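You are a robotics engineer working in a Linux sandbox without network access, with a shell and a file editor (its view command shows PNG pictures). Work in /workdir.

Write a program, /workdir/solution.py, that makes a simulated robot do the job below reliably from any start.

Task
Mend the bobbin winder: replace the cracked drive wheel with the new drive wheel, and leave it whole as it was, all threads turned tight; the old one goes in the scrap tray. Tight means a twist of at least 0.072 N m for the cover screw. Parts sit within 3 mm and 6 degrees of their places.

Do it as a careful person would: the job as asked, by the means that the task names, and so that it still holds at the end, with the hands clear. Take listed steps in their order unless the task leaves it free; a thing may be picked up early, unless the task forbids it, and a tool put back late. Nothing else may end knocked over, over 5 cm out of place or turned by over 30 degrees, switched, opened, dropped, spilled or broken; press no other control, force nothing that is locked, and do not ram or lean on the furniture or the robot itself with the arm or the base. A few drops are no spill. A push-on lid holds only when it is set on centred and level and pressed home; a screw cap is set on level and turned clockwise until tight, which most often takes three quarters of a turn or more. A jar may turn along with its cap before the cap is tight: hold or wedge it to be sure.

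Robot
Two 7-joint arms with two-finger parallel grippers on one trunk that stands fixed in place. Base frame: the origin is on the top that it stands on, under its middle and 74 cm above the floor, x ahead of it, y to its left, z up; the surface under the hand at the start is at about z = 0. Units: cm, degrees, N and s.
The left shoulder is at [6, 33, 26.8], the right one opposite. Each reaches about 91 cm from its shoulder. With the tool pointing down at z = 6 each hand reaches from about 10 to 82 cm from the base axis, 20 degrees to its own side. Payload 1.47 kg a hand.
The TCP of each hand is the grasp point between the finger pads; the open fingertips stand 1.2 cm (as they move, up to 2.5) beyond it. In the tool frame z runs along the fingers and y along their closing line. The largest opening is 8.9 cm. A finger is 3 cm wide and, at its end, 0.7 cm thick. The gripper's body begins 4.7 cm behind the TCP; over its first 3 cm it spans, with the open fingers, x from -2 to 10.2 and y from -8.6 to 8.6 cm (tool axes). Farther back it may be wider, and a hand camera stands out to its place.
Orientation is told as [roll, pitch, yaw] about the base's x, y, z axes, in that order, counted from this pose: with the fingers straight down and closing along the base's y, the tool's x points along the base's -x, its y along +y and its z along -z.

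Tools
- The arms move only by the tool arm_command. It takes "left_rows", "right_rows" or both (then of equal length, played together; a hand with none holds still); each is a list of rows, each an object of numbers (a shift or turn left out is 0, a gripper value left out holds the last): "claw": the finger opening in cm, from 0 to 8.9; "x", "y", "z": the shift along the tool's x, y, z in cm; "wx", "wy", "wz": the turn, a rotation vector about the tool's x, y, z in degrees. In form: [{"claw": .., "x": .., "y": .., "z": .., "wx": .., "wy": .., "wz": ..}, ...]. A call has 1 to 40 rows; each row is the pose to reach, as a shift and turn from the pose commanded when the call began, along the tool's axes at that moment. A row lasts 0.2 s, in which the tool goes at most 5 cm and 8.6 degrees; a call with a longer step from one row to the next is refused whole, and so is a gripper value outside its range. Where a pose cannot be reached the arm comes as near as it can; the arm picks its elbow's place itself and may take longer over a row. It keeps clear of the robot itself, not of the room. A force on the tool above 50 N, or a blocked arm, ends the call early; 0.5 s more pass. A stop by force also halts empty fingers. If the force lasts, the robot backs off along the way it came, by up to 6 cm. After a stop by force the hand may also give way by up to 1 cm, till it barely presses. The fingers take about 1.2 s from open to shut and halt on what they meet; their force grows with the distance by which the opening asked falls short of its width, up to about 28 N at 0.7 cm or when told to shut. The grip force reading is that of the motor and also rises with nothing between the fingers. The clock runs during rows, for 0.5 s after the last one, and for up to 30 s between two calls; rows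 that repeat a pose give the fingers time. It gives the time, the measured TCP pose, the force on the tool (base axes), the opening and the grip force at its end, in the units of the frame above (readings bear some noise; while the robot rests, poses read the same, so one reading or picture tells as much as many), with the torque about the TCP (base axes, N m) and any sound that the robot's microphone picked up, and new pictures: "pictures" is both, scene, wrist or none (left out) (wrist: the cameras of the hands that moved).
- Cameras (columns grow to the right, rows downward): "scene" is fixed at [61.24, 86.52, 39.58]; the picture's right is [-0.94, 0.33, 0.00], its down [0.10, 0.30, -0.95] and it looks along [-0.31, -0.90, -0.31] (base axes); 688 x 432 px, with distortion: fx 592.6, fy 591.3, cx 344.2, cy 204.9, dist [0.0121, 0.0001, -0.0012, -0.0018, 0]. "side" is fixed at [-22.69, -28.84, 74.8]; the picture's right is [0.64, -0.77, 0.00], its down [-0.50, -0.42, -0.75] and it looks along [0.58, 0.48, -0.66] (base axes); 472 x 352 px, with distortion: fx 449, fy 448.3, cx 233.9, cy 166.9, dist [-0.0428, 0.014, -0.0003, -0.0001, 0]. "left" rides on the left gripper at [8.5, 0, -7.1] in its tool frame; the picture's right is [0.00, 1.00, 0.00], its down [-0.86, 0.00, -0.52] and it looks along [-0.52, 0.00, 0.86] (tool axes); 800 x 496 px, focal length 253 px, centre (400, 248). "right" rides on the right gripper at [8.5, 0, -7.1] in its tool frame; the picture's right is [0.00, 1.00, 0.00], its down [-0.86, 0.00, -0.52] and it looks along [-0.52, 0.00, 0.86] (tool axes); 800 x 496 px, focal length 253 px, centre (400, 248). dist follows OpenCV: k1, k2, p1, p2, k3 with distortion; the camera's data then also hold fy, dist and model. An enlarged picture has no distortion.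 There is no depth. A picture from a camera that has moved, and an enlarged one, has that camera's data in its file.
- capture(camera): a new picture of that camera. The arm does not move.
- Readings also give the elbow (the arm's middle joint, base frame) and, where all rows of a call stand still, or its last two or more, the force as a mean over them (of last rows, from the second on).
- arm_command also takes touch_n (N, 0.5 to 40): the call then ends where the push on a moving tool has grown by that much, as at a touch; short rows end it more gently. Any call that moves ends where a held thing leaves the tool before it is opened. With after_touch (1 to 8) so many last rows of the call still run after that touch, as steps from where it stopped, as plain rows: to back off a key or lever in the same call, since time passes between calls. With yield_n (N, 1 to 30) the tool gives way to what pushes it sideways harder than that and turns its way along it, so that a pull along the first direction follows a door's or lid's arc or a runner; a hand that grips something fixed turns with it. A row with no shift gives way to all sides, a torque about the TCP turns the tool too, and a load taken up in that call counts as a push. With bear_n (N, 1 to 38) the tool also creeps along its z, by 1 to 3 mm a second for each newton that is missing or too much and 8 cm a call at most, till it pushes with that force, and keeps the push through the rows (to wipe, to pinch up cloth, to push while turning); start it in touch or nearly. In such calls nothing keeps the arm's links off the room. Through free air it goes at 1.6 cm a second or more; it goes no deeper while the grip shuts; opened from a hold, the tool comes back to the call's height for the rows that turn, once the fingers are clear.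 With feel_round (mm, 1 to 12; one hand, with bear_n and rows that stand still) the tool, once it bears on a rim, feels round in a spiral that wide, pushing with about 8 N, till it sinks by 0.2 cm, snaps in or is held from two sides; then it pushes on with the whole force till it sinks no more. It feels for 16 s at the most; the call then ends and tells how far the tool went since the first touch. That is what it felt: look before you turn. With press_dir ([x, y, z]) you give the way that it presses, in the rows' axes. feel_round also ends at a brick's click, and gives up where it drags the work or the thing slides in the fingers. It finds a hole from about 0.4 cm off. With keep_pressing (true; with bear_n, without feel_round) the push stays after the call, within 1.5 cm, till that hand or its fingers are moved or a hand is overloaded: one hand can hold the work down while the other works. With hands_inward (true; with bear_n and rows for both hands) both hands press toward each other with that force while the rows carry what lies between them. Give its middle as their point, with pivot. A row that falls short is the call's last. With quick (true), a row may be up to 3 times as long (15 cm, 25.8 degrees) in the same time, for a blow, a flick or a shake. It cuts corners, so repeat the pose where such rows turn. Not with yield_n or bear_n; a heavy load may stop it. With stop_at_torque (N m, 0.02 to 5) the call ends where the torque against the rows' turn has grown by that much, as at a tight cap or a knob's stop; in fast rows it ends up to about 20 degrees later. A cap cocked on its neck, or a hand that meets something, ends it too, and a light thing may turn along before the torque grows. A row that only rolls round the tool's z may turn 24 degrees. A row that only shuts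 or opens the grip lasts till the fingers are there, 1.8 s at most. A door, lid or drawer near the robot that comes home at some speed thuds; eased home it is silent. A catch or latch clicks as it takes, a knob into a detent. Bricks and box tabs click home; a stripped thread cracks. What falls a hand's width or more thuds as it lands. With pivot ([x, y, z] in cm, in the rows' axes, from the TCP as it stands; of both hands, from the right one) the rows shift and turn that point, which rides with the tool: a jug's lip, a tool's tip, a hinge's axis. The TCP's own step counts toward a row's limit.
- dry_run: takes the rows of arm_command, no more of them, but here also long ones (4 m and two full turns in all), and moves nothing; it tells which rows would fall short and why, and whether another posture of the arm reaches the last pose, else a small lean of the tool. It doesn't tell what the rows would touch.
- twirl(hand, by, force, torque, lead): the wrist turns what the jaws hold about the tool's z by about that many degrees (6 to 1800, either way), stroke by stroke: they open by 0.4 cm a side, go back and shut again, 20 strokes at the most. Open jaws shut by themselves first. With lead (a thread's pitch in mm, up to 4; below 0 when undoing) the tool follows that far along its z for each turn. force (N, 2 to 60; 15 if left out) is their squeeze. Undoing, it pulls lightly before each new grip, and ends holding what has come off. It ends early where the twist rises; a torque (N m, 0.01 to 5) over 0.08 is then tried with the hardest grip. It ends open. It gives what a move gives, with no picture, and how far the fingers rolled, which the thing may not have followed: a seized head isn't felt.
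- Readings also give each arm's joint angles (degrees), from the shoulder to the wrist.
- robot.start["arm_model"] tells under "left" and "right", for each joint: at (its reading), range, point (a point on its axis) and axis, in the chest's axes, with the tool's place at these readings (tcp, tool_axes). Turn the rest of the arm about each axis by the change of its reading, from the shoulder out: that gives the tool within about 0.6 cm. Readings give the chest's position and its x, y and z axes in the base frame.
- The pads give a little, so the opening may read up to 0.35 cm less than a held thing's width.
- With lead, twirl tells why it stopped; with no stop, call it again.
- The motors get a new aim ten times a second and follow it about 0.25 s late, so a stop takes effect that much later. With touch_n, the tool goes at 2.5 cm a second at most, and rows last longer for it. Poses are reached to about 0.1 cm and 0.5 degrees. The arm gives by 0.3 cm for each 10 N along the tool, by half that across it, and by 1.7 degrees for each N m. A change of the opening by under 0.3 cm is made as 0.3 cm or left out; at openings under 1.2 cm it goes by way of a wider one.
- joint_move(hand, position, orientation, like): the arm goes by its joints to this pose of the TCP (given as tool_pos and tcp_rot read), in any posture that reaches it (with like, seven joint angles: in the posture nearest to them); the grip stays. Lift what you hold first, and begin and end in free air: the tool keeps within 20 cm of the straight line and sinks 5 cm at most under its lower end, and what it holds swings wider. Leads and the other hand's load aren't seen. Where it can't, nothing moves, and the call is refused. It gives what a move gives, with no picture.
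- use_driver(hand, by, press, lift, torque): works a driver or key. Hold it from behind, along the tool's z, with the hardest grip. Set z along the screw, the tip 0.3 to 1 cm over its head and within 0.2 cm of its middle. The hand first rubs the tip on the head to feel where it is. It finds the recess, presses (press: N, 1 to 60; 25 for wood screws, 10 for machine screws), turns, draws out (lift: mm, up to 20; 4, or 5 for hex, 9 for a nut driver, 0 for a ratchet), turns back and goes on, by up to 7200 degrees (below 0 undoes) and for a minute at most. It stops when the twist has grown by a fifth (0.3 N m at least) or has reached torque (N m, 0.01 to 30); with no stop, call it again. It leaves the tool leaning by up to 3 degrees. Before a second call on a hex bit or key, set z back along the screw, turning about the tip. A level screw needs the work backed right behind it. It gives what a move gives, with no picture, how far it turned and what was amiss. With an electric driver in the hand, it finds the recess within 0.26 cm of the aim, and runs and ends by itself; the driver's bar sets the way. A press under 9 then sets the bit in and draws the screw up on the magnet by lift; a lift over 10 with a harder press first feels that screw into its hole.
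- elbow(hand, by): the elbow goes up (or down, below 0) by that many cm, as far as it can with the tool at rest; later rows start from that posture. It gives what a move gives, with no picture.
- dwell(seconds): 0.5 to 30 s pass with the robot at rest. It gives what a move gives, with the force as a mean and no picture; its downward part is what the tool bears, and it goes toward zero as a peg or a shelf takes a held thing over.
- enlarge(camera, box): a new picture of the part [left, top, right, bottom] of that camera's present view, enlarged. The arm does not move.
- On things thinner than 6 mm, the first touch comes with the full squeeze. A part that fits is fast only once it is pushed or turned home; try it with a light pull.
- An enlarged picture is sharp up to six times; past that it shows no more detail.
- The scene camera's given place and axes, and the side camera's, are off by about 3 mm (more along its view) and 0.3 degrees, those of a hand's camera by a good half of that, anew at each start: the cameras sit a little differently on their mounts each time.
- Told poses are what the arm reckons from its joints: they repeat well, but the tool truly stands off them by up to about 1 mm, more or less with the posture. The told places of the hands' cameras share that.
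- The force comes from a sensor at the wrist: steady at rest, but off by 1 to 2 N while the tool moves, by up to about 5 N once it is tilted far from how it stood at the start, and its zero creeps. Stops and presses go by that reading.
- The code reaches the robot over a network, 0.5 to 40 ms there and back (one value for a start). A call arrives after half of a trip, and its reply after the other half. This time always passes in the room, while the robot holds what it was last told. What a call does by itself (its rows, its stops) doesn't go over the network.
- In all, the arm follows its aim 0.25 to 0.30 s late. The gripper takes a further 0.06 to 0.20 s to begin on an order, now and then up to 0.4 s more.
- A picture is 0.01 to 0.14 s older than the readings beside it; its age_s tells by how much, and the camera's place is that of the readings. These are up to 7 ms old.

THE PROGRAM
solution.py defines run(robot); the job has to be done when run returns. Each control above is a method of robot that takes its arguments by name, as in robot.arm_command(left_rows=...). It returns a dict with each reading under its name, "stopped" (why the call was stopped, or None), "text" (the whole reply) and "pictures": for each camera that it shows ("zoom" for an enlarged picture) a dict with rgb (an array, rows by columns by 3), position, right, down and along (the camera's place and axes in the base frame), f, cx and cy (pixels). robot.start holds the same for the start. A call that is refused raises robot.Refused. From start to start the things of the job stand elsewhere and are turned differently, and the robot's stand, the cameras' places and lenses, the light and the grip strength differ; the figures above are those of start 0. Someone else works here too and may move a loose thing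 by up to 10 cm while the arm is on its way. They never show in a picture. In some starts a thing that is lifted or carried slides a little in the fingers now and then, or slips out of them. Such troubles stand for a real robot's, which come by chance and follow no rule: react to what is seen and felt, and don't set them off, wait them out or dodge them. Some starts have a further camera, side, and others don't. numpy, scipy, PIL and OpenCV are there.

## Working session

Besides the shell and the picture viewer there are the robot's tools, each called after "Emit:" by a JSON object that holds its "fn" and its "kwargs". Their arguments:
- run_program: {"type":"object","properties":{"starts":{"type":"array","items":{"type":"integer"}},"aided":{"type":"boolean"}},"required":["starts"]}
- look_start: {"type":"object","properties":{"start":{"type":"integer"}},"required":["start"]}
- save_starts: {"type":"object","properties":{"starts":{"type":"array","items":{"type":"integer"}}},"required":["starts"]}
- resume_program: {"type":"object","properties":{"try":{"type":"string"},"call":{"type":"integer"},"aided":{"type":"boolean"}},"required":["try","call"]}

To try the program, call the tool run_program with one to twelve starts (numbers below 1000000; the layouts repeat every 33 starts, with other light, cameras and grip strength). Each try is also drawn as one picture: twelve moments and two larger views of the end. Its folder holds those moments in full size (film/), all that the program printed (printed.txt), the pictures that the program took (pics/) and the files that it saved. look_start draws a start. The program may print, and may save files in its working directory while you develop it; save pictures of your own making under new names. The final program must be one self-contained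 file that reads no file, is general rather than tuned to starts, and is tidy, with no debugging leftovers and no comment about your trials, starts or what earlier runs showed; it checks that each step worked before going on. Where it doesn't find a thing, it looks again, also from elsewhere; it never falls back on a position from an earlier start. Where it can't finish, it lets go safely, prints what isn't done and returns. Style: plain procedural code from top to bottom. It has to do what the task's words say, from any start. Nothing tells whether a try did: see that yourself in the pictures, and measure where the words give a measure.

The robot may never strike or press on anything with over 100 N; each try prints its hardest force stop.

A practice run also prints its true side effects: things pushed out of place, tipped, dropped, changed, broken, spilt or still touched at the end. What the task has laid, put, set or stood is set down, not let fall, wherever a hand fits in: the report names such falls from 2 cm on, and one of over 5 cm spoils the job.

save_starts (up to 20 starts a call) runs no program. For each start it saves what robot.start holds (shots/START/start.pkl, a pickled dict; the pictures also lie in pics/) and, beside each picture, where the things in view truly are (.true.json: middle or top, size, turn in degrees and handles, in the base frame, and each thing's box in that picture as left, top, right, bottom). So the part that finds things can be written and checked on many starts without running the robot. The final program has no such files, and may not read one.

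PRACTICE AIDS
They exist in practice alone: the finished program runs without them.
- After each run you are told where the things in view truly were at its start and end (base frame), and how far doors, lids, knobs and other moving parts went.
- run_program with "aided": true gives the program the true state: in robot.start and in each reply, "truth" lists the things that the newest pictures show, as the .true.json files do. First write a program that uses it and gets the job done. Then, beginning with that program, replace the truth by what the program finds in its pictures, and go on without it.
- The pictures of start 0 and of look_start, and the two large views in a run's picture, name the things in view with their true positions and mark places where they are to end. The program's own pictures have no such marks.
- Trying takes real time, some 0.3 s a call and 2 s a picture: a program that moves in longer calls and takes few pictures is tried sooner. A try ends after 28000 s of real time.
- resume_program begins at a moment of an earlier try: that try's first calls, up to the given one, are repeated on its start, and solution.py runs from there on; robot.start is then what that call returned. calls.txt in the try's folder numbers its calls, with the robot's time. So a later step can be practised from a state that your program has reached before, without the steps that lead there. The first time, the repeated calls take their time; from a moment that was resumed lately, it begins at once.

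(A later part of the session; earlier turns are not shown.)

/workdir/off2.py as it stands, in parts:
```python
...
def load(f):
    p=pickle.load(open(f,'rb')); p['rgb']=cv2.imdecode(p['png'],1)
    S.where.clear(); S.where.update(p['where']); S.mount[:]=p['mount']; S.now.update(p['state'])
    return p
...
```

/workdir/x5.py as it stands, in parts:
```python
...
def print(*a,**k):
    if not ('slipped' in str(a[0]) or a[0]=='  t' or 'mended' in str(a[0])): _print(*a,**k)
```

Emit:
{"fn": "run_program", "kwargs": {"starts": [169,175,180,149,185,154,139,140,143,144,146,150]}}

```text
start 169: the program ran to its end; ended at 817 s after 624 calls; force stops 0; side effects: none; picture: runs/088_start169/film.png
truly, at the start (base frame, cm): bobbin winder middle [26.6, -24.9, 5.5], turned 7.0 degrees; new drive wheel middle [43.4, -45.5, 1.1], turned -72.0 degrees; wheel cover middle [23.6, -25.3, 6.9], turned 7.0 degrees; bobbin middle [23.6, -25.3, 10.0], turned 7.0 degrees; cover screw middle [19.3, -25.9, 8.0], turned 7.0 degrees; cover screw middle [28.0, -24.7, 8.0], turned 7.0 degrees; bobbin collar middle [23.6, -25.3, 9.0], turned 7.0 degrees; scrap top [12.9, -6.0, 0.4], turned -13.0 degrees; leaflet middle [51.4, -1.7, 13.3], turned -37.0 degrees; cross screwdriver middle [57.4, -30.6, 7.8], turned -41.0 degrees; scrap tray middle [12.9, -6.0, 1.1], turned -13.0 degrees
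truly, at the end (base frame, cm): bobbin winder middle [26.6, -25.0, 5.5], turned 8.0 degrees; wheel cover middle [23.5, -25.3, 6.9], turned 7.0 degrees; bobbin middle [23.6, -25.4, 10.0], turned 20.0 degrees; cover screw middle [19.2, -25.9, 8.0], turned 76.0 degrees; cover screw middle [28.0, -24.8, 8.0], turned 104.0 degrees; bobbin collar middle [23.6, -25.4, 9.0], turned 64.0 degrees; cracked drive wheel middle [12.9, -5.9, 1.5], turned 56.0 degrees; scrap top [12.9, -6.0, 0.4], turned -13.0 degrees; scrap tray middle [12.9, -6.0, 1.1], turned -13.0 degrees; leaflet middle [51.4, -1.7, 13.3], turned -37.0 degrees; cross screwdriver middle [57.5, -30.8, 7.8], turned 141.0 degrees
Trying again: the driver does not come free.
  t 690.7 step 14
The bobbin winder is mended.
t 817.2 cpu 55

start 175: the program ran to its end; ended at 775 s after 593 calls; force stops 0; side effects: none; picture: runs/088_start175/film.png
truly, at the start (base frame, cm): bobbin winder middle [17.1, -19.7, 5.5], turned -49.0 degrees; new drive wheel middle [42.1, -38.2, 1.1], turned -156.0 degrees; wheel cover middle [15.1, -17.5, 6.9], turned -49.0 degrees; bobbin middle [15.1, -17.5, 10.0], turned -49.0 degrees; cover screw middle [12.2, -14.2, 8.0], turned -49.0 degrees; cover screw middle [18.0, -20.8, 8.0], turned -49.0 degrees; bobbin collar middle [15.1, -17.5, 9.0], turned -49.0 degrees; scrap top [24.1, -5.8, 0.4], turned -30.0 degrees; leaflet middle [50.7, 2.9, 13.3], turned -59.0 degrees; scrap tray middle [24.1, -5.8, 1.1], turned -30.0 degrees; cross screwdriver middle [54.9, -30.6, 7.8], turned -40.0 degrees
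truly, at the end (base frame, cm): bobbin winder middle [17.0, -19.7, 5.5], turned -49.0 degrees; new drive wheel middle [15.0, -17.5, 6.9], turned -51.0 degrees; wheel cover middle [15.0, -17.4, 6.9], turned -50.0 degrees; bobbin middle [15.0, -17.5, 10.0], turned -57.0 degrees; cover screw middle [12.1, -14.2, 8.0], turned 5.0 degrees; cover screw middle [17.9, -20.8, 8.0], turned 35.0 degrees; bobbin collar middle [15.0, -17.5, 9.0], turned 70.0 degrees; cracked drive wheel middle [24.0, -6.0, 1.5], turned -95.0 degrees; scrap top [24.2, -5.7, 0.4], turned -30.0 degrees; scrap tray middle [24.2, -5.7, 1.1], turned -30.0 degrees; leaflet middle [50.7, 2.9, 13.3], turned -59.0 degrees; cross screwdriver middle [55.1, -30.7, 7.8], turned -40.0 degrees
The bobbin winder is mended.
t 775.5 cpu 29

start 180: the program ran to its end; ended at 838 s after 685 calls; force stops 0; side effects: none; picture: runs/088_start180/film.png
truly, at the start (base frame, cm): bobbin winder middle [24.1, -23.5, 5.5], turned 11.0 degrees; new drive wheel middle [29.3, -44.9, 1.1], turned 14.0 degrees; wheel cover middle [21.2, -24.1, 6.9], turned 11.0 degrees; bobbin middle [21.2, -24.1, 10.0], turned 11.0 degrees; cover screw middle [16.9, -24.9, 8.0], turned 11.0 degrees; cover screw middle [25.5, -23.2, 8.0], turned 11.0 degrees; bobbin collar middle [21.2, -24.0, 9.0], turned 11.0 degrees; scrap top [9.3, -11.3, 0.4], turned -47.0 degrees; leaflet middle [44.3, 7.7, 13.3], turned -54.0 degrees; cross screwdriver middle [52.9, -29.9, 7.8], turned -38.0 degrees; scrap tray middle [9.3, -11.3, 1.1], turned -47.0 degrees
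truly, at the end (base frame, cm): bobbin winder middle [24.1, -23.4, 5.5], turned 11.0 degrees; new drive wheel middle [21.1, -24.0, 6.9], turned 36.0 degrees; wheel cover middle [21.1, -24.0, 6.9], turned 11.0 degrees; bobbin middle [21.2, -24.0, 10.0], turned -2.0 degrees; cover screw middle [16.8, -24.8, 8.0], turned 66.0 degrees; cover screw middle [25.5, -23.2, 8.0], turned 75.0 degrees; bobbin collar middle [21.1, -24.0, 9.0], turned -159.0 degrees; cracked drive wheel middle [9.2, -11.5, 1.5], turned 56.0 degrees; scrap top [9.3, -11.2, 0.4], turned -47.0 degrees; scrap tray middle [9.3, -11.2, 1.1], turned -47.0 degrees; leaflet middle [44.3, 7.7, 13.3], turned -54.0 degrees; cross screwdriver middle [52.8, -29.7, 7.8], turned -37.0 degrees
Trying again: the fingers did not close on the new wheel.
  t 363.8 step 8
Trying again: the right arm cannot reach down there.
  t 424.6 step 9
Trying again: the hand cannot get at the winder.
  t 448.6 step 9
The bobbin winder is mended.
t 838.1 cpu 42

start 149: the program ran to its end; ended at 777 s after 603 calls; force stops 0; side effects: none; picture: runs/088_start149/film.png
truly, at the start (base frame, cm): bobbin winder middle [15.1, -19.0, 5.5], turned -25.0 degrees; new drive wheel middle [35.4, -14.0, 1.1], turned -37.0 degrees; wheel cover middle [12.4, -17.7, 6.9], turned -25.0 degrees; bobbin middle [12.4, -17.7, 10.0], turned -25.0 degrees; cover screw middle [8.4, -15.9, 8.0], turned -25.0 degrees; bobbin collar middle [12.4, -17.7, 9.0], turned -25.0 degrees; scrap top [21.1, 5.4, 0.4], turned 44.0 degrees; leaflet middle [48.8, 3.6, 13.3], turned -55.0 degrees; cross screwdriver middle [46.7, -30.5, 7.8], turned -51.0 degrees; scrap tray middle [21.1, 5.4, 1.1], turned 44.0 degrees
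truly, at the end (base frame, cm): bobbin winder middle [15.1, -19.2, 5.5], turned -25.0 degrees; new drive wheel middle [12.4, -18.0, 6.9], turned 57.0 degrees; wheel cover middle [12.4, -17.9, 6.9], turned -26.0 degrees; bobbin middle [12.4, -17.9, 10.0], turned -28.0 degrees; cover screw middle [8.4, -16.1, 8.0], turned -38.0 degrees; cover screw middle [16.4, -19.8, 8.0], turned 5.0 degrees; bobbin collar middle [12.4, -17.9, 9.0], turned -131.0 degrees; cracked drive wheel middle [21.4, 5.5, 1.5], turned -75.0 degrees; scrap top [21.0, 5.4, 0.4], turned 44.0 degrees; scrap tray middle [21.0, 5.4, 1.1], turned 44.0 degrees; cross screwdriver middle [46.6, -30.3, 7.8], turned -51.0 degrees; leaflet middle [48.8, 3.6, 13.3], turned -55.0 degrees
The bobbin winder is mended.
t 777.2 cpu 31

start 185: the program ran to its end; ended at 344 s after 260 calls; force stops 0; side effects: none; picture: runs/088_start185/film.png
truly, at the start (base frame, cm): bobbin winder middle [14.0, 6.9, 5.5], turned -82.0 degrees; new drive wheel middle [18.9, -16.9, 1.1], turned 166.0 degrees; wheel cover middle [13.6, 9.9, 6.9], turned -82.0 degrees; bobbin middle [13.6, 9.9, 10.0], turned -82.0 degrees; cover screw middle [13.0, 14.2, 8.0], turned -82.0 degrees; bobbin collar middle [13.6, 9.9, 9.0], turned -82.0 degrees; scrap top [29.3, 24.6, 0.4], turned -82.0 degrees; leaflet middle [55.3, -1.8, 13.3], turned -74.0 degrees; cross screwdriver middle [38.2, -24.0, 7.8], turned -85.0 degrees; scrap tray middle [29.3, 24.6, 1.1], turned -82.0 degrees
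truly, at the end (base frame, cm): bobbin winder middle [14.0, 6.9, 5.5], turned -82.0 degrees; new drive wheel middle [18.9, -16.9, 1.1], turned 166.0 degrees; wheel cover middle [13.5, 9.9, 7.0], turned -85.0 degrees; bobbin middle [28.5, 9.9, 0.6], turned -103.0 degrees; cover screw middle [37.8, -20.6, 4.1], turned 69.0 degrees; cover screw middle [37.6, -18.1, 4.1], turned -10.0 degrees; bobbin collar middle [30.5, -1.1, 0.5], turned 98.0 degrees; scrap top [29.3, 24.6, 0.4], turned -82.0 degrees; cross screwdriver middle [38.2, -24.0, 7.8], turned -85.0 degrees; leaflet middle [55.3, -1.8, 13.3], turned -74.0 degrees
Trying again: the hand cannot get at the winder.
  t 320.7 step 6
Trying again: the hand cannot get at the winder.
  t 325.8 step 6
Trying again: the hand cannot get at the winder.
  t 330.7 step 6
Trying again: the hand cannot get at the winder.
  t 334.4 step 6
Trying again: the hand cannot get at the winder.
  t 336.9 step 6
Stopped: the hand cannot get at the winder. Not done: take the cover off; lay the cracked wheel in the scrap tray; fit the new wheel; put the cover on; put the second screw in; put the first screw in; run the first screw in; run the second screw in; tighten the first screw; tighten the second screw; put the screwdriver back; put the collar on; press the collar home; put the bobbin on.
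t 344.0 cpu 19

start 154: the program ran to its end; ended at 799 s after 591 calls; force stops 0; side effects: none; picture: runs/088_start154/film.png
truly, at the start (base frame, cm): bobbin winder middle [20.1, -17.4, 5.5], turned -63.0 degrees; wheel cover middle [18.7, -14.7, 6.9], turned -63.0 degrees; bobbin middle [18.7, -14.7, 10.0], turned -63.0 degrees; cover screw middle [16.7, -10.8, 8.0], turned -63.0 degrees; cover screw middle [20.7, -18.7, 8.0], turned -63.0 degrees; bobbin collar middle [18.7, -14.7, 9.0], turned -63.0 degrees; scrap top [18.8, 3.2, 0.4], turned -63.0 degrees; cross screwdriver middle [27.5, -44.7, 7.8], turned -84.0 degrees; leaflet middle [47.0, -10.6, 13.3], turned -103.0 degrees; scrap tray middle [18.8, 3.2, 1.1], turned -63.0 degrees
truly, at the end (base frame, cm): bobbin winder middle [19.9, -17.4, 5.5], turned -61.0 degrees; new drive wheel middle [18.4, -14.8, 6.9], turned -64.0 degrees; wheel cover middle [18.4, -14.8, 6.9], turned -63.0 degrees; bobbin middle [18.5, -14.8, 10.0], turned -49.0 degrees; cover screw middle [16.3, -10.9, 8.0], turned -5.0 degrees; cover screw middle [20.5, -18.6, 8.0], turned 6.0 degrees; bobbin collar middle [18.4, -14.8, 9.0], turned 28.0 degrees; cracked drive wheel middle [18.8, 3.0, 1.5], turned -75.0 degrees; scrap top [18.8, 3.2, 0.4], turned -63.0 degrees; scrap tray middle [18.8, 3.2, 1.1], turned -63.0 degrees; leaflet middle [47.0, -10.6, 13.3], turned -103.0 degrees; cross screwdriver middle [27.3, -44.7, 7.8], turned -84.0 degrees
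The bobbin winder is mended.
t 798.6 cpu 68

start 139: the program ran to its end; ended at 749 s after 560 calls; force stops 0; side effects: none; picture: runs/088_start139/film.png
truly, at the start (base frame, cm): bobbin winder middle [34.6, -14.1, 5.5], turned -24.0 degrees; new drive wheel middle [26.5, -37.1, 1.1], turned -106.0 degrees; wheel cover middle [31.9, -12.9, 6.9], turned -24.0 degrees; bobbin middle [31.9, -12.9, 10.0], turned -24.0 degrees; cover screw middle [27.8, -11.1, 8.0], turned -24.0 degrees; cover screw middle [35.9, -14.7, 8.0], turned -24.0 degrees; bobbin collar middle [31.9, -12.9, 9.0], turned -24.0 degrees; scrap top [15.3, -1.0, 0.4], turned -49.0 degrees; cross screwdriver middle [52.8, -33.6, 7.8], turned -51.0 degrees; leaflet middle [54.8, -2.1, 13.3], turned -44.0 degrees; scrap tray middle [15.3, -1.0, 1.1], turned -49.0 degrees
truly, at the end (base frame, cm): bobbin winder middle [34.7, -14.3, 5.5], turned -24.0 degrees; new drive wheel middle [31.9, -13.0, 6.9], turned -86.0 degrees; wheel cover middle [31.9, -13.0, 6.9], turned -26.0 degrees; bobbin middle [32.0, -13.0, 10.0], turned -30.0 degrees; cover screw middle [27.9, -11.2, 8.0], turned 59.0 degrees; cover screw middle [35.9, -14.9, 8.0], turned 47.0 degrees; bobbin collar middle [31.9, -13.0, 9.0], turned 7.0 degrees; cracked drive wheel middle [15.1, -1.1, 1.5], turned 36.0 degrees; scrap top [15.3, -0.9, 0.4], turned -49.0 degrees; leaflet middle [54.8, -2.1, 13.3], turned -44.0 degrees; scrap tray middle [15.3, -0.9, 1.1], turned -49.0 degrees; cross screwdriver middle [52.7, -34.0, 7.8], turned -46.0 degrees
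The bobbin winder is mended.
t 749.2 cpu 66

start 140: the program ran to its end; ended at 772 s after 593 calls; force stops 0; side effects: none; picture: runs/088_start140/film.png
truly, at the start (base frame, cm): bobbin winder middle [34.6, -17.0, 5.5], turned -3.0 degrees; new drive wheel middle [38.2, -45.8, 1.1], turned 40.0 degrees; wheel cover middle [31.6, -16.8, 6.9], turned -3.0 degrees; bobbin middle [31.6, -16.8, 10.0], turned -3.0 degrees; cover screw middle [27.2, -16.6, 8.0], turned -3.0 degrees; cover screw middle [36.0, -17.0, 8.0], turned -3.0 degrees; bobbin collar middle [31.6, -16.8, 9.0], turned -3.0 degrees; scrap top [16.9, -3.8, 0.4], turned -58.0 degrees; cross screwdriver middle [51.2, -29.6, 7.8], turned -42.0 degrees; leaflet middle [47.0, 11.9, 13.3], turned -39.0 degrees; scrap tray middle [16.9, -3.8, 1.1], turned -58.0 degrees
truly, at the end (base frame, cm): bobbin winder middle [34.6, -17.0, 5.5], turned -2.0 degrees; new drive wheel middle [31.6, -16.9, 6.9], turned 51.0 degrees; wheel cover middle [31.5, -16.9, 6.9], turned -2.0 degrees; bobbin middle [31.6, -16.9, 10.0], turned -1.0 degrees; cover screw middle [27.2, -16.7, 8.0], turned 9.0 degrees; cover screw middle [36.0, -17.1, 8.0], turned 85.0 degrees; bobbin collar middle [31.6, -16.9, 9.0], turned 56.0 degrees; cracked drive wheel middle [16.9, -3.7, 1.5], turned 35.0 degrees; scrap top [17.0, -3.7, 0.4], turned -58.0 degrees; cross screwdriver middle [51.3, -29.7, 7.8], turned -38.0 degrees; scrap tray middle [17.0, -3.7, 1.1], turned -58.0 degrees; leaflet middle [47.0, 11.9, 13.3], turned -39.0 degrees
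Trying again: the fingers did not close on the new wheel.
  t 360.6 step 8
The bobbin winder is mended.
t 771.8 cpu 37

start 143: the program ran to its end; ended at 730 s after 728 calls; force stops 0; side effects: none; picture: runs/088_start143/film.png
truly, at the start (base frame, cm): bobbin winder middle [37.0, -19.7, 5.5], turned -36.0 degrees; new drive wheel middle [47.0, -39.3, 1.1], turned 64.0 degrees; wheel cover middle [34.6, -18.0, 6.9], turned -36.0 degrees; bobbin middle [34.6, -18.0, 10.0], turned -36.0 degrees; cover screw middle [31.0, -15.4, 8.0], turned -36.0 degrees; cover screw middle [38.2, -20.6, 8.0], turned -36.0 degrees; bobbin collar middle [34.6, -18.0, 9.0], turned -36.0 degrees; scrap top [19.2, -4.5, 0.4], turned -66.0 degrees; leaflet middle [48.9, -2.3, 13.3], turned -34.0 degrees; cross screwdriver middle [53.9, -29.1, 7.8], turned -40.0 degrees; scrap tray middle [19.2, -4.5, 1.1], turned -66.0 degrees
truly, at the end (base frame, cm): bobbin winder middle [37.0, -19.8, 5.5], turned -36.0 degrees; new drive wheel middle [34.6, -18.0, 6.9], turned 74.0 degrees; wheel cover middle [34.6, -17.9, 7.0], turned -36.0 degrees; bobbin middle [32.5, -36.0, 0.6], turned -56.0 degrees; cover screw middle [31.0, -15.4, 8.5], turned 76.0 degrees; cover screw middle [40.8, -20.3, 6.3], turned 92.0 degrees; bobbin collar middle [36.5, -46.0, 0.5], turned -58.0 degrees; cracked drive wheel middle [19.2, -4.5, 1.5], turned 37.0 degrees; scrap top [19.2, -4.5, 0.4], turned -66.0 degrees; cross screwdriver middle [54.1, -29.2, 7.8], turned -40.0 degrees; leaflet middle [49.3, -2.0, 13.3], turned -33.0 degrees; scrap tray middle [19.2, -4.5, 1.1], turned -66.0 degrees
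Trying again: the first screw slipped out of the fingers.
  t 435.5 step 11
Trying again: the fingers did not close on the first screw.
  t 506.0 step 11
Trying again: the first screw slipped out of the fingers.
  t 580.1 step 11
Trying again: the first screw is nowhere to be seen.
  t 638.5 step 11
Trying again: the first screw is nowhere to be seen.
  t 698.5 step 11
Stopped: the hand cannot get at the first screw. Not done: put the first screw in; run the first screw in; run the second screw in; tighten the first screw; tighten the second screw; put the screwdriver back; put the collar on; press the collar home; put the bobbin on.
t 729.6 cpu 159

start 144: the program ran to its end; ended at 766 s after 585 calls; force stops 0; side effects: none; picture: runs/088_start144/film.png
truly, at the start (base frame, cm): bobbin winder middle [32.9, -13.7, 5.5], turned -4.0 degrees; new drive wheel middle [40.5, -38.9, 1.1], turned -108.0 degrees; wheel cover middle [29.9, -13.4, 6.9], turned -4.0 degrees; bobbin middle [29.9, -13.4, 10.0], turned -4.0 degrees; cover screw middle [25.5, -13.1, 8.0], turned -4.0 degrees; cover screw middle [34.3, -13.8, 8.0], turned -4.0 degrees; bobbin collar middle [29.9, -13.4, 9.0], turned -4.0 degrees; scrap top [16.5, -2.0, 0.4], turned -27.0 degrees; leaflet middle [52.5, 9.0, 13.3], turned -30.0 degrees; cross screwdriver middle [52.3, -24.5, 7.8], turned -38.0 degrees; scrap tray middle [16.5, -2.0, 1.1], turned -27.0 degrees
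truly, at the end (base frame, cm): bobbin winder middle [32.9, -13.7, 5.5], turned -4.0 degrees; new drive wheel middle [29.9, -13.5, 6.9], turned -69.0 degrees; wheel cover middle [29.8, -13.5, 6.9], turned -5.0 degrees; bobbin middle [29.9, -13.5, 10.0], turned -3.0 degrees; cover screw middle [25.5, -13.2, 8.0], turned 36.0 degrees; cover screw middle [34.3, -13.8, 8.0], turned 6.0 degrees; bobbin collar middle [29.9, -13.5, 9.0], turned 54.0 degrees; cracked drive wheel middle [16.5, -1.8, 1.5], turned 36.0 degrees; scrap top [16.5, -2.0, 0.4], turned -27.0 degrees; cross screwdriver middle [52.2, -24.5, 7.8], turned -38.0 degrees; scrap tray middle [16.5, -2.0, 1.1], turned -27.0 degrees; leaflet middle [52.5, 9.0, 13.3], turned -30.0 degrees
Trying again: the fingers did not close on the new wheel.
  t 372.8 step 8
The bobbin winder is mended.
t 765.6 cpu 44

start 146: the program ran to its end; ended at 931 s after 684 calls; force stops 0; side effects: none; picture: runs/088_start146/film.png
truly, at the start (base frame, cm): bobbin winder middle [23.5, -8.6, 5.5], turned -2.0 degrees; new drive wheel middle [26.7, -28.1, 1.1], turned -121.0 degrees; wheel cover middle [20.5, -8.5, 6.9], turned -2.0 degrees; bobbin middle [20.5, -8.5, 10.0], turned -2.0 degrees; cover screw middle [16.1, -8.3, 8.0], turned -2.0 degrees; cover screw middle [24.9, -8.7, 8.0], turned -2.0 degrees; bobbin collar middle [20.5, -8.5, 9.0], turned -2.0 degrees; scrap top [11.4, 14.0, 0.4], turned -82.0 degrees; cross screwdriver middle [42.5, -24.9, 7.8], turned -46.0 degrees; leaflet middle [44.6, 3.1, 13.3], turned -47.0 degrees; scrap tray middle [11.4, 14.0, 1.1], turned -82.0 degrees
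truly, at the end (base frame, cm): bobbin winder middle [23.4, -8.8, 5.5], turned -2.0 degrees; new drive wheel middle [20.4, -8.6, 6.9], turned -118.0 degrees; wheel cover middle [20.3, -8.7, 6.9], turned -3.0 degrees; bobbin middle [20.4, -8.7, 10.0], turned -7.0 degrees; cover screw middle [16.0, -8.5, 8.0], turned 94.0 degrees; cover screw middle [24.8, -8.8, 8.0], turned 176.0 degrees; bobbin collar middle [20.4, -8.7, 9.0], turned 29.0 degrees; cracked drive wheel middle [11.3, 14.0, 1.5], turned 57.0 degrees; scrap top [11.4, 14.0, 0.4], turned -82.0 degrees; cross screwdriver middle [42.6, -25.0, 7.8], turned -37.0 degrees; leaflet middle [44.6, 3.1, 13.3], turned -47.0 degrees; scrap tray middle [11.4, 14.0, 1.1], turned -82.0 degrees
Trying again: the first screw has swung in the fingers.
  t 518.5 step 11
The bobbin winder is mended.
t 930.8 cpu 56

start 150: the program ran to its end; ended at 761 s after 601 calls; force stops 0; side effects: none; picture: runs/088_start150/film.png
truly, at the start (base frame, cm): bobbin winder middle [27.3, -23.9, 5.5], turned -105.0 degrees; new drive wheel middle [9.7, -16.5, 1.1], turned -28.0 degrees; wheel cover middle [28.1, -21.0, 6.9], turned -105.0 degrees; bobbin middle [28.1, -21.0, 10.0], turned -105.0 degrees; cover screw middle [29.3, -16.8, 8.0], turned -105.0 degrees; cover screw middle [26.9, -25.3, 8.0], turned -105.0 degrees; bobbin collar middle [28.1, -21.0, 9.0], turned -105.0 degrees; scrap top [20.9, -2.6, 0.4], turned 34.0 degrees; leaflet middle [49.9, -17.9, 13.3], turned -90.0 degrees; cross screwdriver middle [24.0, -46.9, 7.8], turned -89.0 degrees; scrap tray middle [20.9, -2.6, 1.1], turned 34.0 degrees
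truly, at the end (base frame, cm): bobbin winder middle [27.2, -23.9, 5.5], turned -105.0 degrees; new drive wheel middle [28.0, -21.0, 6.9], turned -63.0 degrees; wheel cover middle [28.0, -20.9, 6.9], turned -107.0 degrees; bobbin middle [28.0, -21.1, 10.0], turned -91.0 degrees; cover screw middle [29.2, -16.8, 8.0], turned -16.0 degrees; cover screw middle [26.8, -25.3, 8.0], turned -50.0 degrees; bobbin collar middle [28.0, -21.0, 9.0], turned 57.0 degrees; cracked drive wheel middle [21.0, -2.7, 1.5], turned -96.0 degrees; scrap top [20.9, -2.6, 0.4], turned 34.0 degrees; leaflet middle [49.9, -17.9, 13.3], turned -90.0 degrees; cross screwdriver middle [23.9, -47.1, 7.8], turned -89.0 degrees; scrap tray middle [20.9, -2.6, 1.1], turned 34.0 degrees
The bobbin winder is mended.
t 761.4 cpu 55
```

```bash
cd /workdir && awk '$1>=317 && $1<=326' runs/088_start185/log.txt | grep -v -E "  fit |truth" | cut -c1-230; echo ==180;  awk '$1>=415 && $1<=470' runs/088_start180/log.txt | grep -v -E "  fit |truth" | cut -c1-210 | head -50
```

```text
 318.5 #223     r 8 {'touch_n': 4} [37.88, -20.34, 6.93] [0.3, -13.6, -105.2] F [-0.2, -0.1, 0.6] T -0.01 w 0.89 el 56 J7 -37 ('held', array([ 37.78, -20.58,   4.93])) stopped in row 8 (right hand): TOUCH 
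 318.5 #224   SCREW 23 0.83 0.83 14 [-0.04  0.01  0.  ] [ 37.79 -20.62   4.13] 
 319.7 #225     r 1  [37.88, -20.34, 6.93] [0.3, -13.6, -105.2] F [-0.1, 0.0, 0.2] T 0.0 w 1.97 el 56 J7 -37   
 320.7 #226     r 2  [38.08, -19.14, 12.09] [0.3, -13.6, -105.2] F [-0.5, 0.2, -0.1] T 0.0 w 1.97 el 56 J7 -40   
 320.7 #227 STEP cover park ()
 320.7 #227  > take cover 
 320.7 #228       unreachable [('r', 14)] [13.44  9.94  8.66] -85 (row 11: the arm would meet the other arm; short by 0.7 cm and 1.0 degrees; another postur
 320.7 #228 MISHAP <run_path>.Cramped: the hand cannot get at the winder
 322.4 #231     r 1  [38.11, -19.15, 12.08] [0.3, -13.6, -105.2] F [-0.3, 0.1, 0.1] T -0.01 w 4.97 el 56 J7 -40   
 324.9 #232     r 2 {'touch_n': 10} [38.15, -19.09, 17.04] [0.3, -13.6, -105.2] F [-0.2, -0.1, -0.1] T 0.0 w 4.97 el 56 J7 -42   
 325.8 #233     elbow [4.58, -31.99, 56.49]
 325.8 #233  > take cover 
 325.8 #234       unreachable [('r', 14)] [13.44  9.94  8.66] -85 (row 11: the arm would meet the other arm; short by 0.7 cm and 1.0 degrees; another postur
 325.8 #234 MISHAP <run_path>.Cramped: the hand cannot get at the winder
==180
 417.0 #335     r 17 {'quick': True} [13.73, -18.91, 18.13] [-0.1, -0.1, 146.2] F [0.4, 1.4, -0.4] T 0.0 w 5.81 el 24 J7 36 ('held', array([ 13.71, -18.9 ,  15.02]))  
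 417.9 #336     elbow [-23.12, -27.2, 25.1]
 417.9 #337   measured winder True [ 21.26 -24.07   0.06] 10.8 [4.9, 4.9] []
 420.1 #339     r 7 {'quick': True} [21.32, -24.13, 16.6] [0.0, 0.0, -169.5] F [0.5, 0.6, -0.8] T -0.01 w 5.81 el 32 J7 -26 ('held', array([ 21.31, -24.14,  13.49]))  
 421.2 #340     elbow [-21.11, -27.99, 38.11]
 424.6 #342     r 1  [21.22, -24.17, 15.14] [0.0, 0.2, -169.2] F [0.3, 0.9, -0.6] T 0.0 w 5.81 el 37 J7 -13 ('held', array([ 21.24, -24.15,  12.05]))  
 424.6 #343       unreachable [('r', 1)] [ 21.23 -24.1    8.09] -169 (row 1: the arm would meet the robot's body; short by 2.8 cm and 0.0 degrees; another post
 424.6 #344       unreachable [('r', 1)] [ 21.23 -24.1    8.09] -169 (row 1: the arm would meet the robot's body; short by 2.8 cm and 0.0 degrees; another post
 424.6 #345       unreachable [('r', 1)] [ 21.23 -24.1    8.09] -169 (row 1: the arm would meet the robot's body; short by 2.8 cm and 0.0 degrees; another post
 424.6 #346       unreachable [('r', 1)] [ 21.23 -24.1    8.09] -169 (row 1: the arm would meet the robot's body; short by 2.8 cm and 0.0 degrees; another post
 424.6 #347       unreachable [('r', 1)] [ 21.23 -24.1    8.09] -169 (row 1: the arm would meet the robot's body; short by 2.8 cm and 0.0 degrees; another post
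 424.6 #348       unreachable [('r', 1)] [ 21.23 -24.1    8.09] -169 (row 1: the arm would meet the robot's body; short by 2.8 cm and 0.0 degrees; another post
 424.6 #348 MISHAP <run_path>.Mishap: the right arm cannot reach down there
 427.4 #351     r 2 {'touch_n': 10} [21.17, -24.15, 20.16] [0.0, 0.4, -169.2] F [0.2, 0.9, -0.6] T -0.01 w 5.81 el 34 J7 -22 ('held', array([ 21.2 , -24.12,  17.08]))  
 428.4 #352     elbow [-20.92, -26.7, 37.9]
 428.4 #352  > park cover 0
 431.9 #355     r 12 {'quick': True} [43.19, -49.11, 5.37] [0.0, 0.4, 159.9] F [0.2, 0.9, -0.4] T -0.01 w 5.81 el 55 J7 -22 ('held', array([ 43.23, -49.1 ,   2.29]))  
 434.6 #357     r 11 {'touch_n': 3} [43.22, -49.07, 3.16] [0.0, 0.4, 159.9] F [0.2, 0.7, 0.1] T 0.0 w 5.81 el 53 J7 -26 ('held', array([ 43.26, -49.06,   0.08])) stopped in row 11 (right hand): TOUCH 
 435.7 #358     r 1  [43.21, -49.07, 3.16] [0.0, 0.3, 159.9] F [0.3, 0.9, -0.4] T -0.01 w 8.05 el 53 J7 -26   
 436.7 #359     r 2  [43.2, -49.03, 9.48] [0.0, 0.4, 160.0] F [0.4, 1.1, -0.2] T -0.01 w 8.05 el 56 J7 -4   
 436.7 #360  > take cover 
 440.0 #364     r 10 {'quick': True} [43.31, -49.05, 11.13] [0.1, -0.3, -20.0] F [0.5, 1.1, -0.3] T -0.01 w 8.05 el 46 J7 136   
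 440.0 #365   measured cover True [ 43.21 -49.04   0.02] 160.0 [4.9, 4.9] []
 440.9 #367     r 1 {'quick': True} [43.2, -49.09, 8.19] [-0.2, 0.3, -19.9] F [0.2, 1.4, 0.1] T -0.01 w 8.05 el 46 J7 134   
 442.4 #368     elbow [13.31, -32.2, 55.6]
 443.2 #370     r 1  [43.19, -49.09, 5.69] [-0.2, 0.3, -20.0] F [0.5, 1.0, 0.0] T -0.01 w 8.05 el 55 J7 160   
 445.0 #371     r 6 {'touch_n': 5} [43.22, -49.06, 3.17] [0.2, -0.2, -19.9] F [0.5, 0.9, -0.2] T -0.01 w 8.05 el 54 J7 154   
 446.8 #372     r 1  [43.23, -49.03, 3.16] [0.2, -0.3, -19.9] F [0.4, 1.1, 0.9] T -0.02 w 5.81 el 54 J7 154   
 448.6 #373     r 6 {'touch_n': 12} [43.2, -48.97, 5.3] [0.2, -0.2, -19.8] F [0.5, 1.3, -0.7] T -0.01 w 5.81 el 55 J7 159 ('held', array([ 43.18, -48.98,   2.16]))  
 448.6 #374       unreachable [('r', 25)] [ 21.27 -24.06   8.64] 11 (row 25: the arm would meet the robot's body; short by 1.9 cm and 0.0 degrees; another pos
 448.6 #374 MISHAP <run_path>.Cramped: the hand cannot get at the winder
 451.5 #377     r 2 {'touch_n': 10} [43.21, -49.05, 10.36] [0.2, 0.1, -19.9] F [0.2, 1.0, -0.9] T -0.01 w 5.81 el 56 J7 171 ('held', array([ 43.17, -49.05,   7.22]))  
 452.3 #378     elbow [11.4, -33.0, 56.1]
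 452.3 #378  > park cover 0
 454.6 #382     r 8 {'quick': True} [43.27, -49.07, 5.36] [0.1, 0.4, 139.9] F [0.3, 0.9, -0.5] T 0.0 w 5.81 el 50 J7 53 ('held', array([ 43.32, -49.09,   2.22]))  
 457.4 #384     r 11 {'touch_n': 3} [43.25, -49.08, 3.21] [0.1, 0.3, 139.8] F [0.2, 1.4, 1.0] T -0.01 w 5.81 el 50 J7 56 ('held', array([ 43.3 , -49.1 ,   0.07])) stopped in row 11 (right hand): TOUCH 
 458.6 #385     r 1  [43.25, -49.08, 3.2] [0.1, 0.3, 139.8] F [0.1, 1.3, 0.1] T -0.01 w 8.05 el 50 J7 56   
 459.5 #386     r 2  [43.08, -49.0, 9.56] [0.1, 0.4, 139.8] F [0.4, 0.8, -0.2] T -0.01 w 8.05 el 52 J7 49   
 459.5 #387  > take cover 
 462.3 #391     r 9 {'quick': True} [43.29, -49.11, 11.14] [0.1, 0.0, -39.9] F [0.5, 0.8, -0.2] T -0.01 w 8.05 el 39 J7 -116   
 464.0 #392     elbow [8.19, -39.2, 55.79]
 464.0 #393   measured cover True [ 43.19 -49.05   0.02] 140.0 [4.9, 4.9] []
 465.1 #395     r 1 {'quick': True} [43.23, -49.05, 8.14] [0.1, 0.0, -40.1] F [0.3, 1.5, -0.2] T -0.01 w 8.05 el 55 J7 -151   
 465.9 #397     r 1  [43.13, -49.06, 5.58] [0.1, 0.1, -40.0] F [0.4, 0.9, -0.2] T -0.01 w 8.05 el 54 J7 -144   
 467.4 #398     r 5 {'touch_n': 5} [43.18, -49.09, 3.12] [0.1, 0.0, -40.1] F [0.4, 1.1, -0.2] T 0.0 w 8.05 el 53 J7 -139   
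 469.3 #399     r 1  [43.18, -49.07, 3.12] [0.1, -0.1, -40.1] F [0.6, 1.1, 0.1] T 0.0 w 5.81 el 53 J7 -139   
```

```bash
cd /workdir && for a in "180 356 368" "140 353 365" "144 365 377"; do set -- $a; echo == $1; awk -v a=$2 -v b=$3 '$1>=a && $1<=b' runs/088_start$1/log.txt | grep -E "measured|RECOG|MISHAP| w 0" | cut -c1-170; done; echo == 169; awk '$1>=678 && $1<=700' runs/088_start169/log.txt | grep -v -E "truth|elbow" | cut -c1-230 | head -24
```

```text
== 180
 359.7 #277   measured new wheel True [ 29.27 -44.95   0.02] 0.0 [4.9, 4.9] []
 363.8 #283     r 1  [29.24, -44.96, 3.65] [0.1, 0.1, 159.9] F [0.4, 0.8, 0.0] T -0.01 w 0.0 el 51 J7 33   
 363.8 #283 MISHAP <run_path>.Mishap: the fingers did not close on the new wheel
== 140
 356.1 #266   measured new wheel True [ 38.23 -45.76   0.02] 0.0 [4.9, 4.9] []
 360.6 #272     r 1  [38.22, -45.74, 3.64] [0.1, 0.0, 159.9] F [-0.3, 0.1, 0.1] T 0.0 w 0.0 el 56 J7 -2   
 360.6 #272 MISHAP <run_path>.Mishap: the fingers did not close on the new wheel
== 144
 368.4 #263   measured new wheel True [ 40.38 -38.9    0.01] 0.0 [4.9, 4.9] []
 372.8 #269     r 1  [40.38, -38.85, 3.61] [-0.1, 0.1, 160.1] F [0.0, 0.1, 0.1] T 0.0 w 0.0 el 56 J7 10   
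 372.8 #269 MISHAP <run_path>.Mishap: the fingers did not close on the new wheel
== 169
 679.5 #473   fit 052_stand [0. 0. 0.] {'stand': 0.74, 'driver': 0.21, 'all': 0.48, 'count': 108.0} ('stand', array([ 0.  ,  0.07,  0.  , -0.  , -0.  ,  0.05])) ('driver', array([ 0. , -0. , -0. ,  0.6,  0.6,  0. ]))
 679.5 #473   fit 052_stand [0.5 0.  0. ] {'stand': 0.61, 'driver': 0.21, 'all': 0.42, 'count': 97.0} ('stand', array([ 0.27, -0.16,  0.  , -0.  ,  0.  ,  0.09])) ('driver', array([ 0.  ,  0.  ,  0.  , -0.75,  0.56,  0.  ]))
 679.5 #473   fit 052_stand [-0.5  0.   0. ] {'stand': 0.75, 'driver': 0.1, 'all': 0.43, 'count': 99.0} ('stand', array([-0.  ,  0.07,  0.  , -0.  , -0.  , -0.09])) ('driver', array([-0.  , -0.  ,  0.  ,  1.55, -1.5 , -0.  ]))
 679.5 #473   fit 052_stand [0.  0.5 0. ] {'stand': 0.79, 'driver': 0.15, 'all': 0.49, 'count': 114.0} ('stand', array([-0.  ,  0.07,  0.  , -0.  , -0.  ,  0.05])) ('driver', array([-0.  ,  0.  ,  0.  , -0.73, -1.03, -0.  ]))
 679.5 #473   fit 052_stand [ 0.  -0.5  0. ] {'stand': 0.51, 'driver': 0.11, 'all': 0.32, 'count': 71.0} ('stand', array([ 0.17, -0.07,  0.  ,  0.  , -0.  ,  0.06])) ('driver', array([ 0.  , -0.  , -0.  ,  1.04,  0.42,  0.  ]))
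 679.5 #473   measured stand True [ 57.26 -30.67   0.03] -40.9 [8.8, 8.8] []
 680.9 #475     r 1 {'quick': True} [55.54, -31.04, 20.56] [-3.9, 2.5, 138.9] F [0.2, 0.4, -0.5] T 0.02 w 4.99 el 56 J7 49   
 681.9 #477     r 1  [55.83, -31.0, 17.99] [-3.6, 3.0, 139.0] F [0.3, 0.7, -0.2] T 0.01 w 4.99 el 55 J7 54   
 684.6 #478     r 11 {'touch_n': 5} [56.25, -30.92, 12.73] [-3.6, 3.0, 139.0] F [0.1, 0.6, -0.5] T 0.01 w 4.99 el 53 J7 60   
 686.2 #479     r 1  [56.36, -30.56, 12.84] [-3.5, 2.9, 139.4] F [5.9, 6.2, 0.0] T 0.05 w 2.64 el 53 J7 60   
 687.3 #480     r 12 {'touch_n': 12} [56.36, -30.54, 12.85] [-3.1, 3.0, 139.5] F [0.5, 0.6, -0.2] T 0.01 w 2.59 el 53 J7 61 ('held', array([ 57.21, -30.73,   0.54])) stopped in row 3 (right hand): TOUCH 
 688.1 #481     r 1  [56.36, -30.55, 12.85] [-3.1, 3.0, 139.4] F [5.9, 7.1, -0.2] T 0.04 w 2.59 el 53 J7 61 ('held', array([ 57.21, -30.75,   0.54]))  
 689.7 #482     r 1  [56.39, -30.54, 12.84] [-3.0, 2.9, 139.4] F [0.2, 0.5, -0.1] T 0.01 w 4.99 el 53 J7 61   
 689.7 #482         OFF [0.14 0.37 0.07] [-0.83  0.07 -0.38]
 690.7 #483     r 2  [55.48, -31.08, 21.99] [-4.3, 3.0, 138.7] F [0.1, 0.0, -0.4] T 0.02 w 4.99 el 56 J7 48   
 690.7 #483         OFF [-0.24 -0.48 -0.13] [1.26 0.14 0.69]
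 690.7 #484   fit 053_driver [0. 0. 0.] {'driver': 0.17, 'all': 0.17, 'count': 18.0} ('driver', array([ 0.09, -0.05, -0.02, -0.58,  0.82,  0.  ]))
 690.7 #484   fit 053_driver [0.5 0.  0. ] {'driver': 1.0, 'all': 1.0, 'count': 101.0} ('driver', array([ 0.03,  0.05,  0.04, -1.71,  2.76,  0.  ]))
 690.7 #484 MISHAP <run_path>.Mishap: the driver does not come free
 692.2 #487     r 1  [55.47, -31.08, 21.99] [-4.2, 2.9, 138.7] F [0.2, 0.0, -0.4] T 0.02 w 7.99 el 56 J7 48   
 694.0 #488     r 1 {'touch_n': 10} [55.47, -31.1, 25.04] [-4.3, 2.9, 138.8] F [0.6, 0.4, -0.4] T 0.01 w 7.99 el 56 J7 43   
 694.9 #489  > take driver 
 696.5 #493     r 5 {'quick': True} [55.58, -31.05, 20.8] [2.9, 3.9, -130.3] F [0.4, 0.5, -0.3] T 0.02 w 4.99 el 54 J7 -31   
 696.5 #494   fit 054_stand [0. 0. 0.] {'stand': 0.97, 'driver': 0.13, 'all': 0.66, 'count': 185.0} ('stand', array([-0.08, -0.06,  0.  , -0.  ,  0.  , -0.03])) ('driver', array([-0.  , -0.  ,  0.  , -0.75,  0.78,  0.  ]))
```

```bash
cd /workdir && grep -E "^ *[0-9.]+ #[0-9]+     l |elbow \[[-0-9.]+, [0-9]" runs/088_start185/log.txt | cut -c1-150 | awk 'NR<6 || /quick|elbow/'; echo; for d in runs/080_start152 runs/0*_start20 runs/0*_start53 runs/0*_start86 runs/0*_start119; do [ -f $d/log.txt ] && { echo $d; grep -E "^ *[0-9.]+ #[0-9]+     l .*quick|elbow \[[-0-9.]+, [0-9]" $d/log.txt | cut -c1-150 | tail -n 2; }; done | tail -n 15; python3 - <<'EOF'
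import pickle,glob
for d in ('088_start185','080_start152'):
  fs=sorted(glob.glob(f'/workdir/runs/{d}/0[0-2]*.pkl'))
  for f in (fs[0],fs[6],fs[22]):
    s=pickle.load(open(f,'rb'))['state']; print(f[-22:],s['left_tool_pos'],s['left_elbow'],s['left_joint angles'])
EOF
```

```text
   1.0 #1     l 2  [42.18, 48.22, 33.98] [-0.1, -0.1, 0.0] F [0.1, -0.1, -0.6] T 0.0 w 8.88 el 56 J7 148   
   3.9 #4     l 8 {'quick': True} [35.46, 45.34, 40.0] [-0.2, 12.3, -157.6] F [0.0, 0.1, -0.1] T 0.0 w 8.88 el 53 J7 -1   
  13.6 #11     l 3 {'quick': True} [44.1, 55.04, 41.94] [0.0, 12.0, -149.9] F [0.3, 0.0, -0.3] T 0.01 w 0.0 el 56 J7 1   
  55.8 #54     l 12 {'quick': True} [20.67, 20.44, 16.19] [-0.1, -44.6, -130.2] F [0.4, 0.2, -0.1] T -0.02 w 0.0 el 54 J7 31   
  56.7 #55     l 2  [15.5, 14.42, 12.62] [0.1, -45.0, -130.4] F [0.1, -0.1, -0.1] T -0.02 w 0.0 el 52 J7 36   
  87.7 #77     l 12 {'quick': True} [44.13, 54.92, 41.97] [-0.1, 12.0, -150.2] F [0.0, -0.1, 0.0] T 0.01 w 0.0 el 56 J7 1 ('held', array([ 40.4 , -20.

runs/045_start20
  30.1 #39     l 3 {'quick': True} [49.93, 33.0, 42.0] [0.0, 12.1, -179.9] F [-0.2, -0.1, 0.3] T 0.0 w 0.0 el 56 J7 1   
  32.2 #43     l 4 {'quick': True} [34.23, 22.77, 42.04] [0.2, 11.8, 159.9] F [0.0, 0.0, 0.3] T 0.0 w 0.0 el 52 J7 -4   
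runs/046_start20
  50.0 #51     l 12 {'quick': True} [20.68, 20.17, 16.11] [0.2, -45.0, -130.6] F [-0.2, 0.2, 0.0] T 0.05 w 0.0 el 54 J7 36   
  78.5 #72     l 12 {'quick': True} [44.24, 54.85, 41.86] [-0.2, 11.9, -150.1] F [-0.4, -0.1, 0.1] T 0.0 w 0.0 el 56 J7 4 ('held', array([ 40.42, -20.
runs/047_start20
  50.1 #55     l 12 {'quick': True} [20.98, 20.19, 16.15] [0.0, -44.7, -130.3] F [0.1, -0.1, 0.5] T 0.04 w 0.0 el 54 J7 36   
  81.2 #78     l 12 {'quick': True} [44.02, 55.11, 41.95] [0.2, 11.8, -150.1] F [-0.5, 0.1, 0.2] T -0.01 w 0.0 el 56 J7 4 ('held', array([ 40.42, -20.
runs/055_start86
  58.2 #55     l 12 {'quick': True} [20.72, 20.49, 16.16] [0.4, -45.0, -130.9] F [-0.2, -0.2, -0.1] T 0.0 w 0.0 el 54 J7 34   
  89.0 #78     l 12 {'quick': True} [44.21, 54.84, 41.92] [0.0, 11.9, -150.1] F [0.0, -0.8, 0.0] T 0.02 w 0.0 el 56 J7 4 ('held', array([ 40.29, -20.5
runs/076_start119
  81.6 #54     l 12 {'quick': True} [20.64, 20.36, 16.25] [0.5, -45.3, -130.5] F [0.4, 0.1, -0.1] T 0.01 w 0.0 el 54 J7 32   
 112.2 #77     l 12 {'quick': True} [44.18, 54.84, 41.93] [0.1, 11.8, -149.8] F [-0.1, 0.1, -0.2] T -0.02 w 0.0 el 56 J7 2 ('held', array([ 40.32, -20
_start185/001_wide.pkl [35.49, 45.33, 40.01] [-7.23, 27.08, 52.8] [-23.8, -39.2, 0.8, 125.9, 0.4, 81.1, -0.5]
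tart185/007_winder.pkl [44.07, 55.03, 41.95] [3.38, 32.0, 56.4] [-26.6, -15.6, -2.8, 105.0, -1.0, 78.5, 0.8]
5/023_second_screw.pkl [44.12, 54.92, 41.96] [3.22, 32.32, 56.4] [-23.4, -15.5, -5.3, 104.8, -1.8, 78.7, 1.4]
_start152/001_wide.pkl [32.16, 51.3, 40.03] [-8.7, 29.7, 52.51] [-16.4, -40.2, -11.3, 125.5, -9.2, 82.2, 9.3]
tart152/007_winder.pkl [44.12, 54.99, 41.98] [2.7, 33.58, 56.39] [-12.3, -15.7, -14.5, 104.5, -4.6, 79.0, 3.8]
tart152/023_collar.pkl [44.29, 54.83, 41.77] [2.71, 33.6, 56.41] [-12.2, -15.8, -14.2, 104.9, -4.9, 78.7, 4.0]
```

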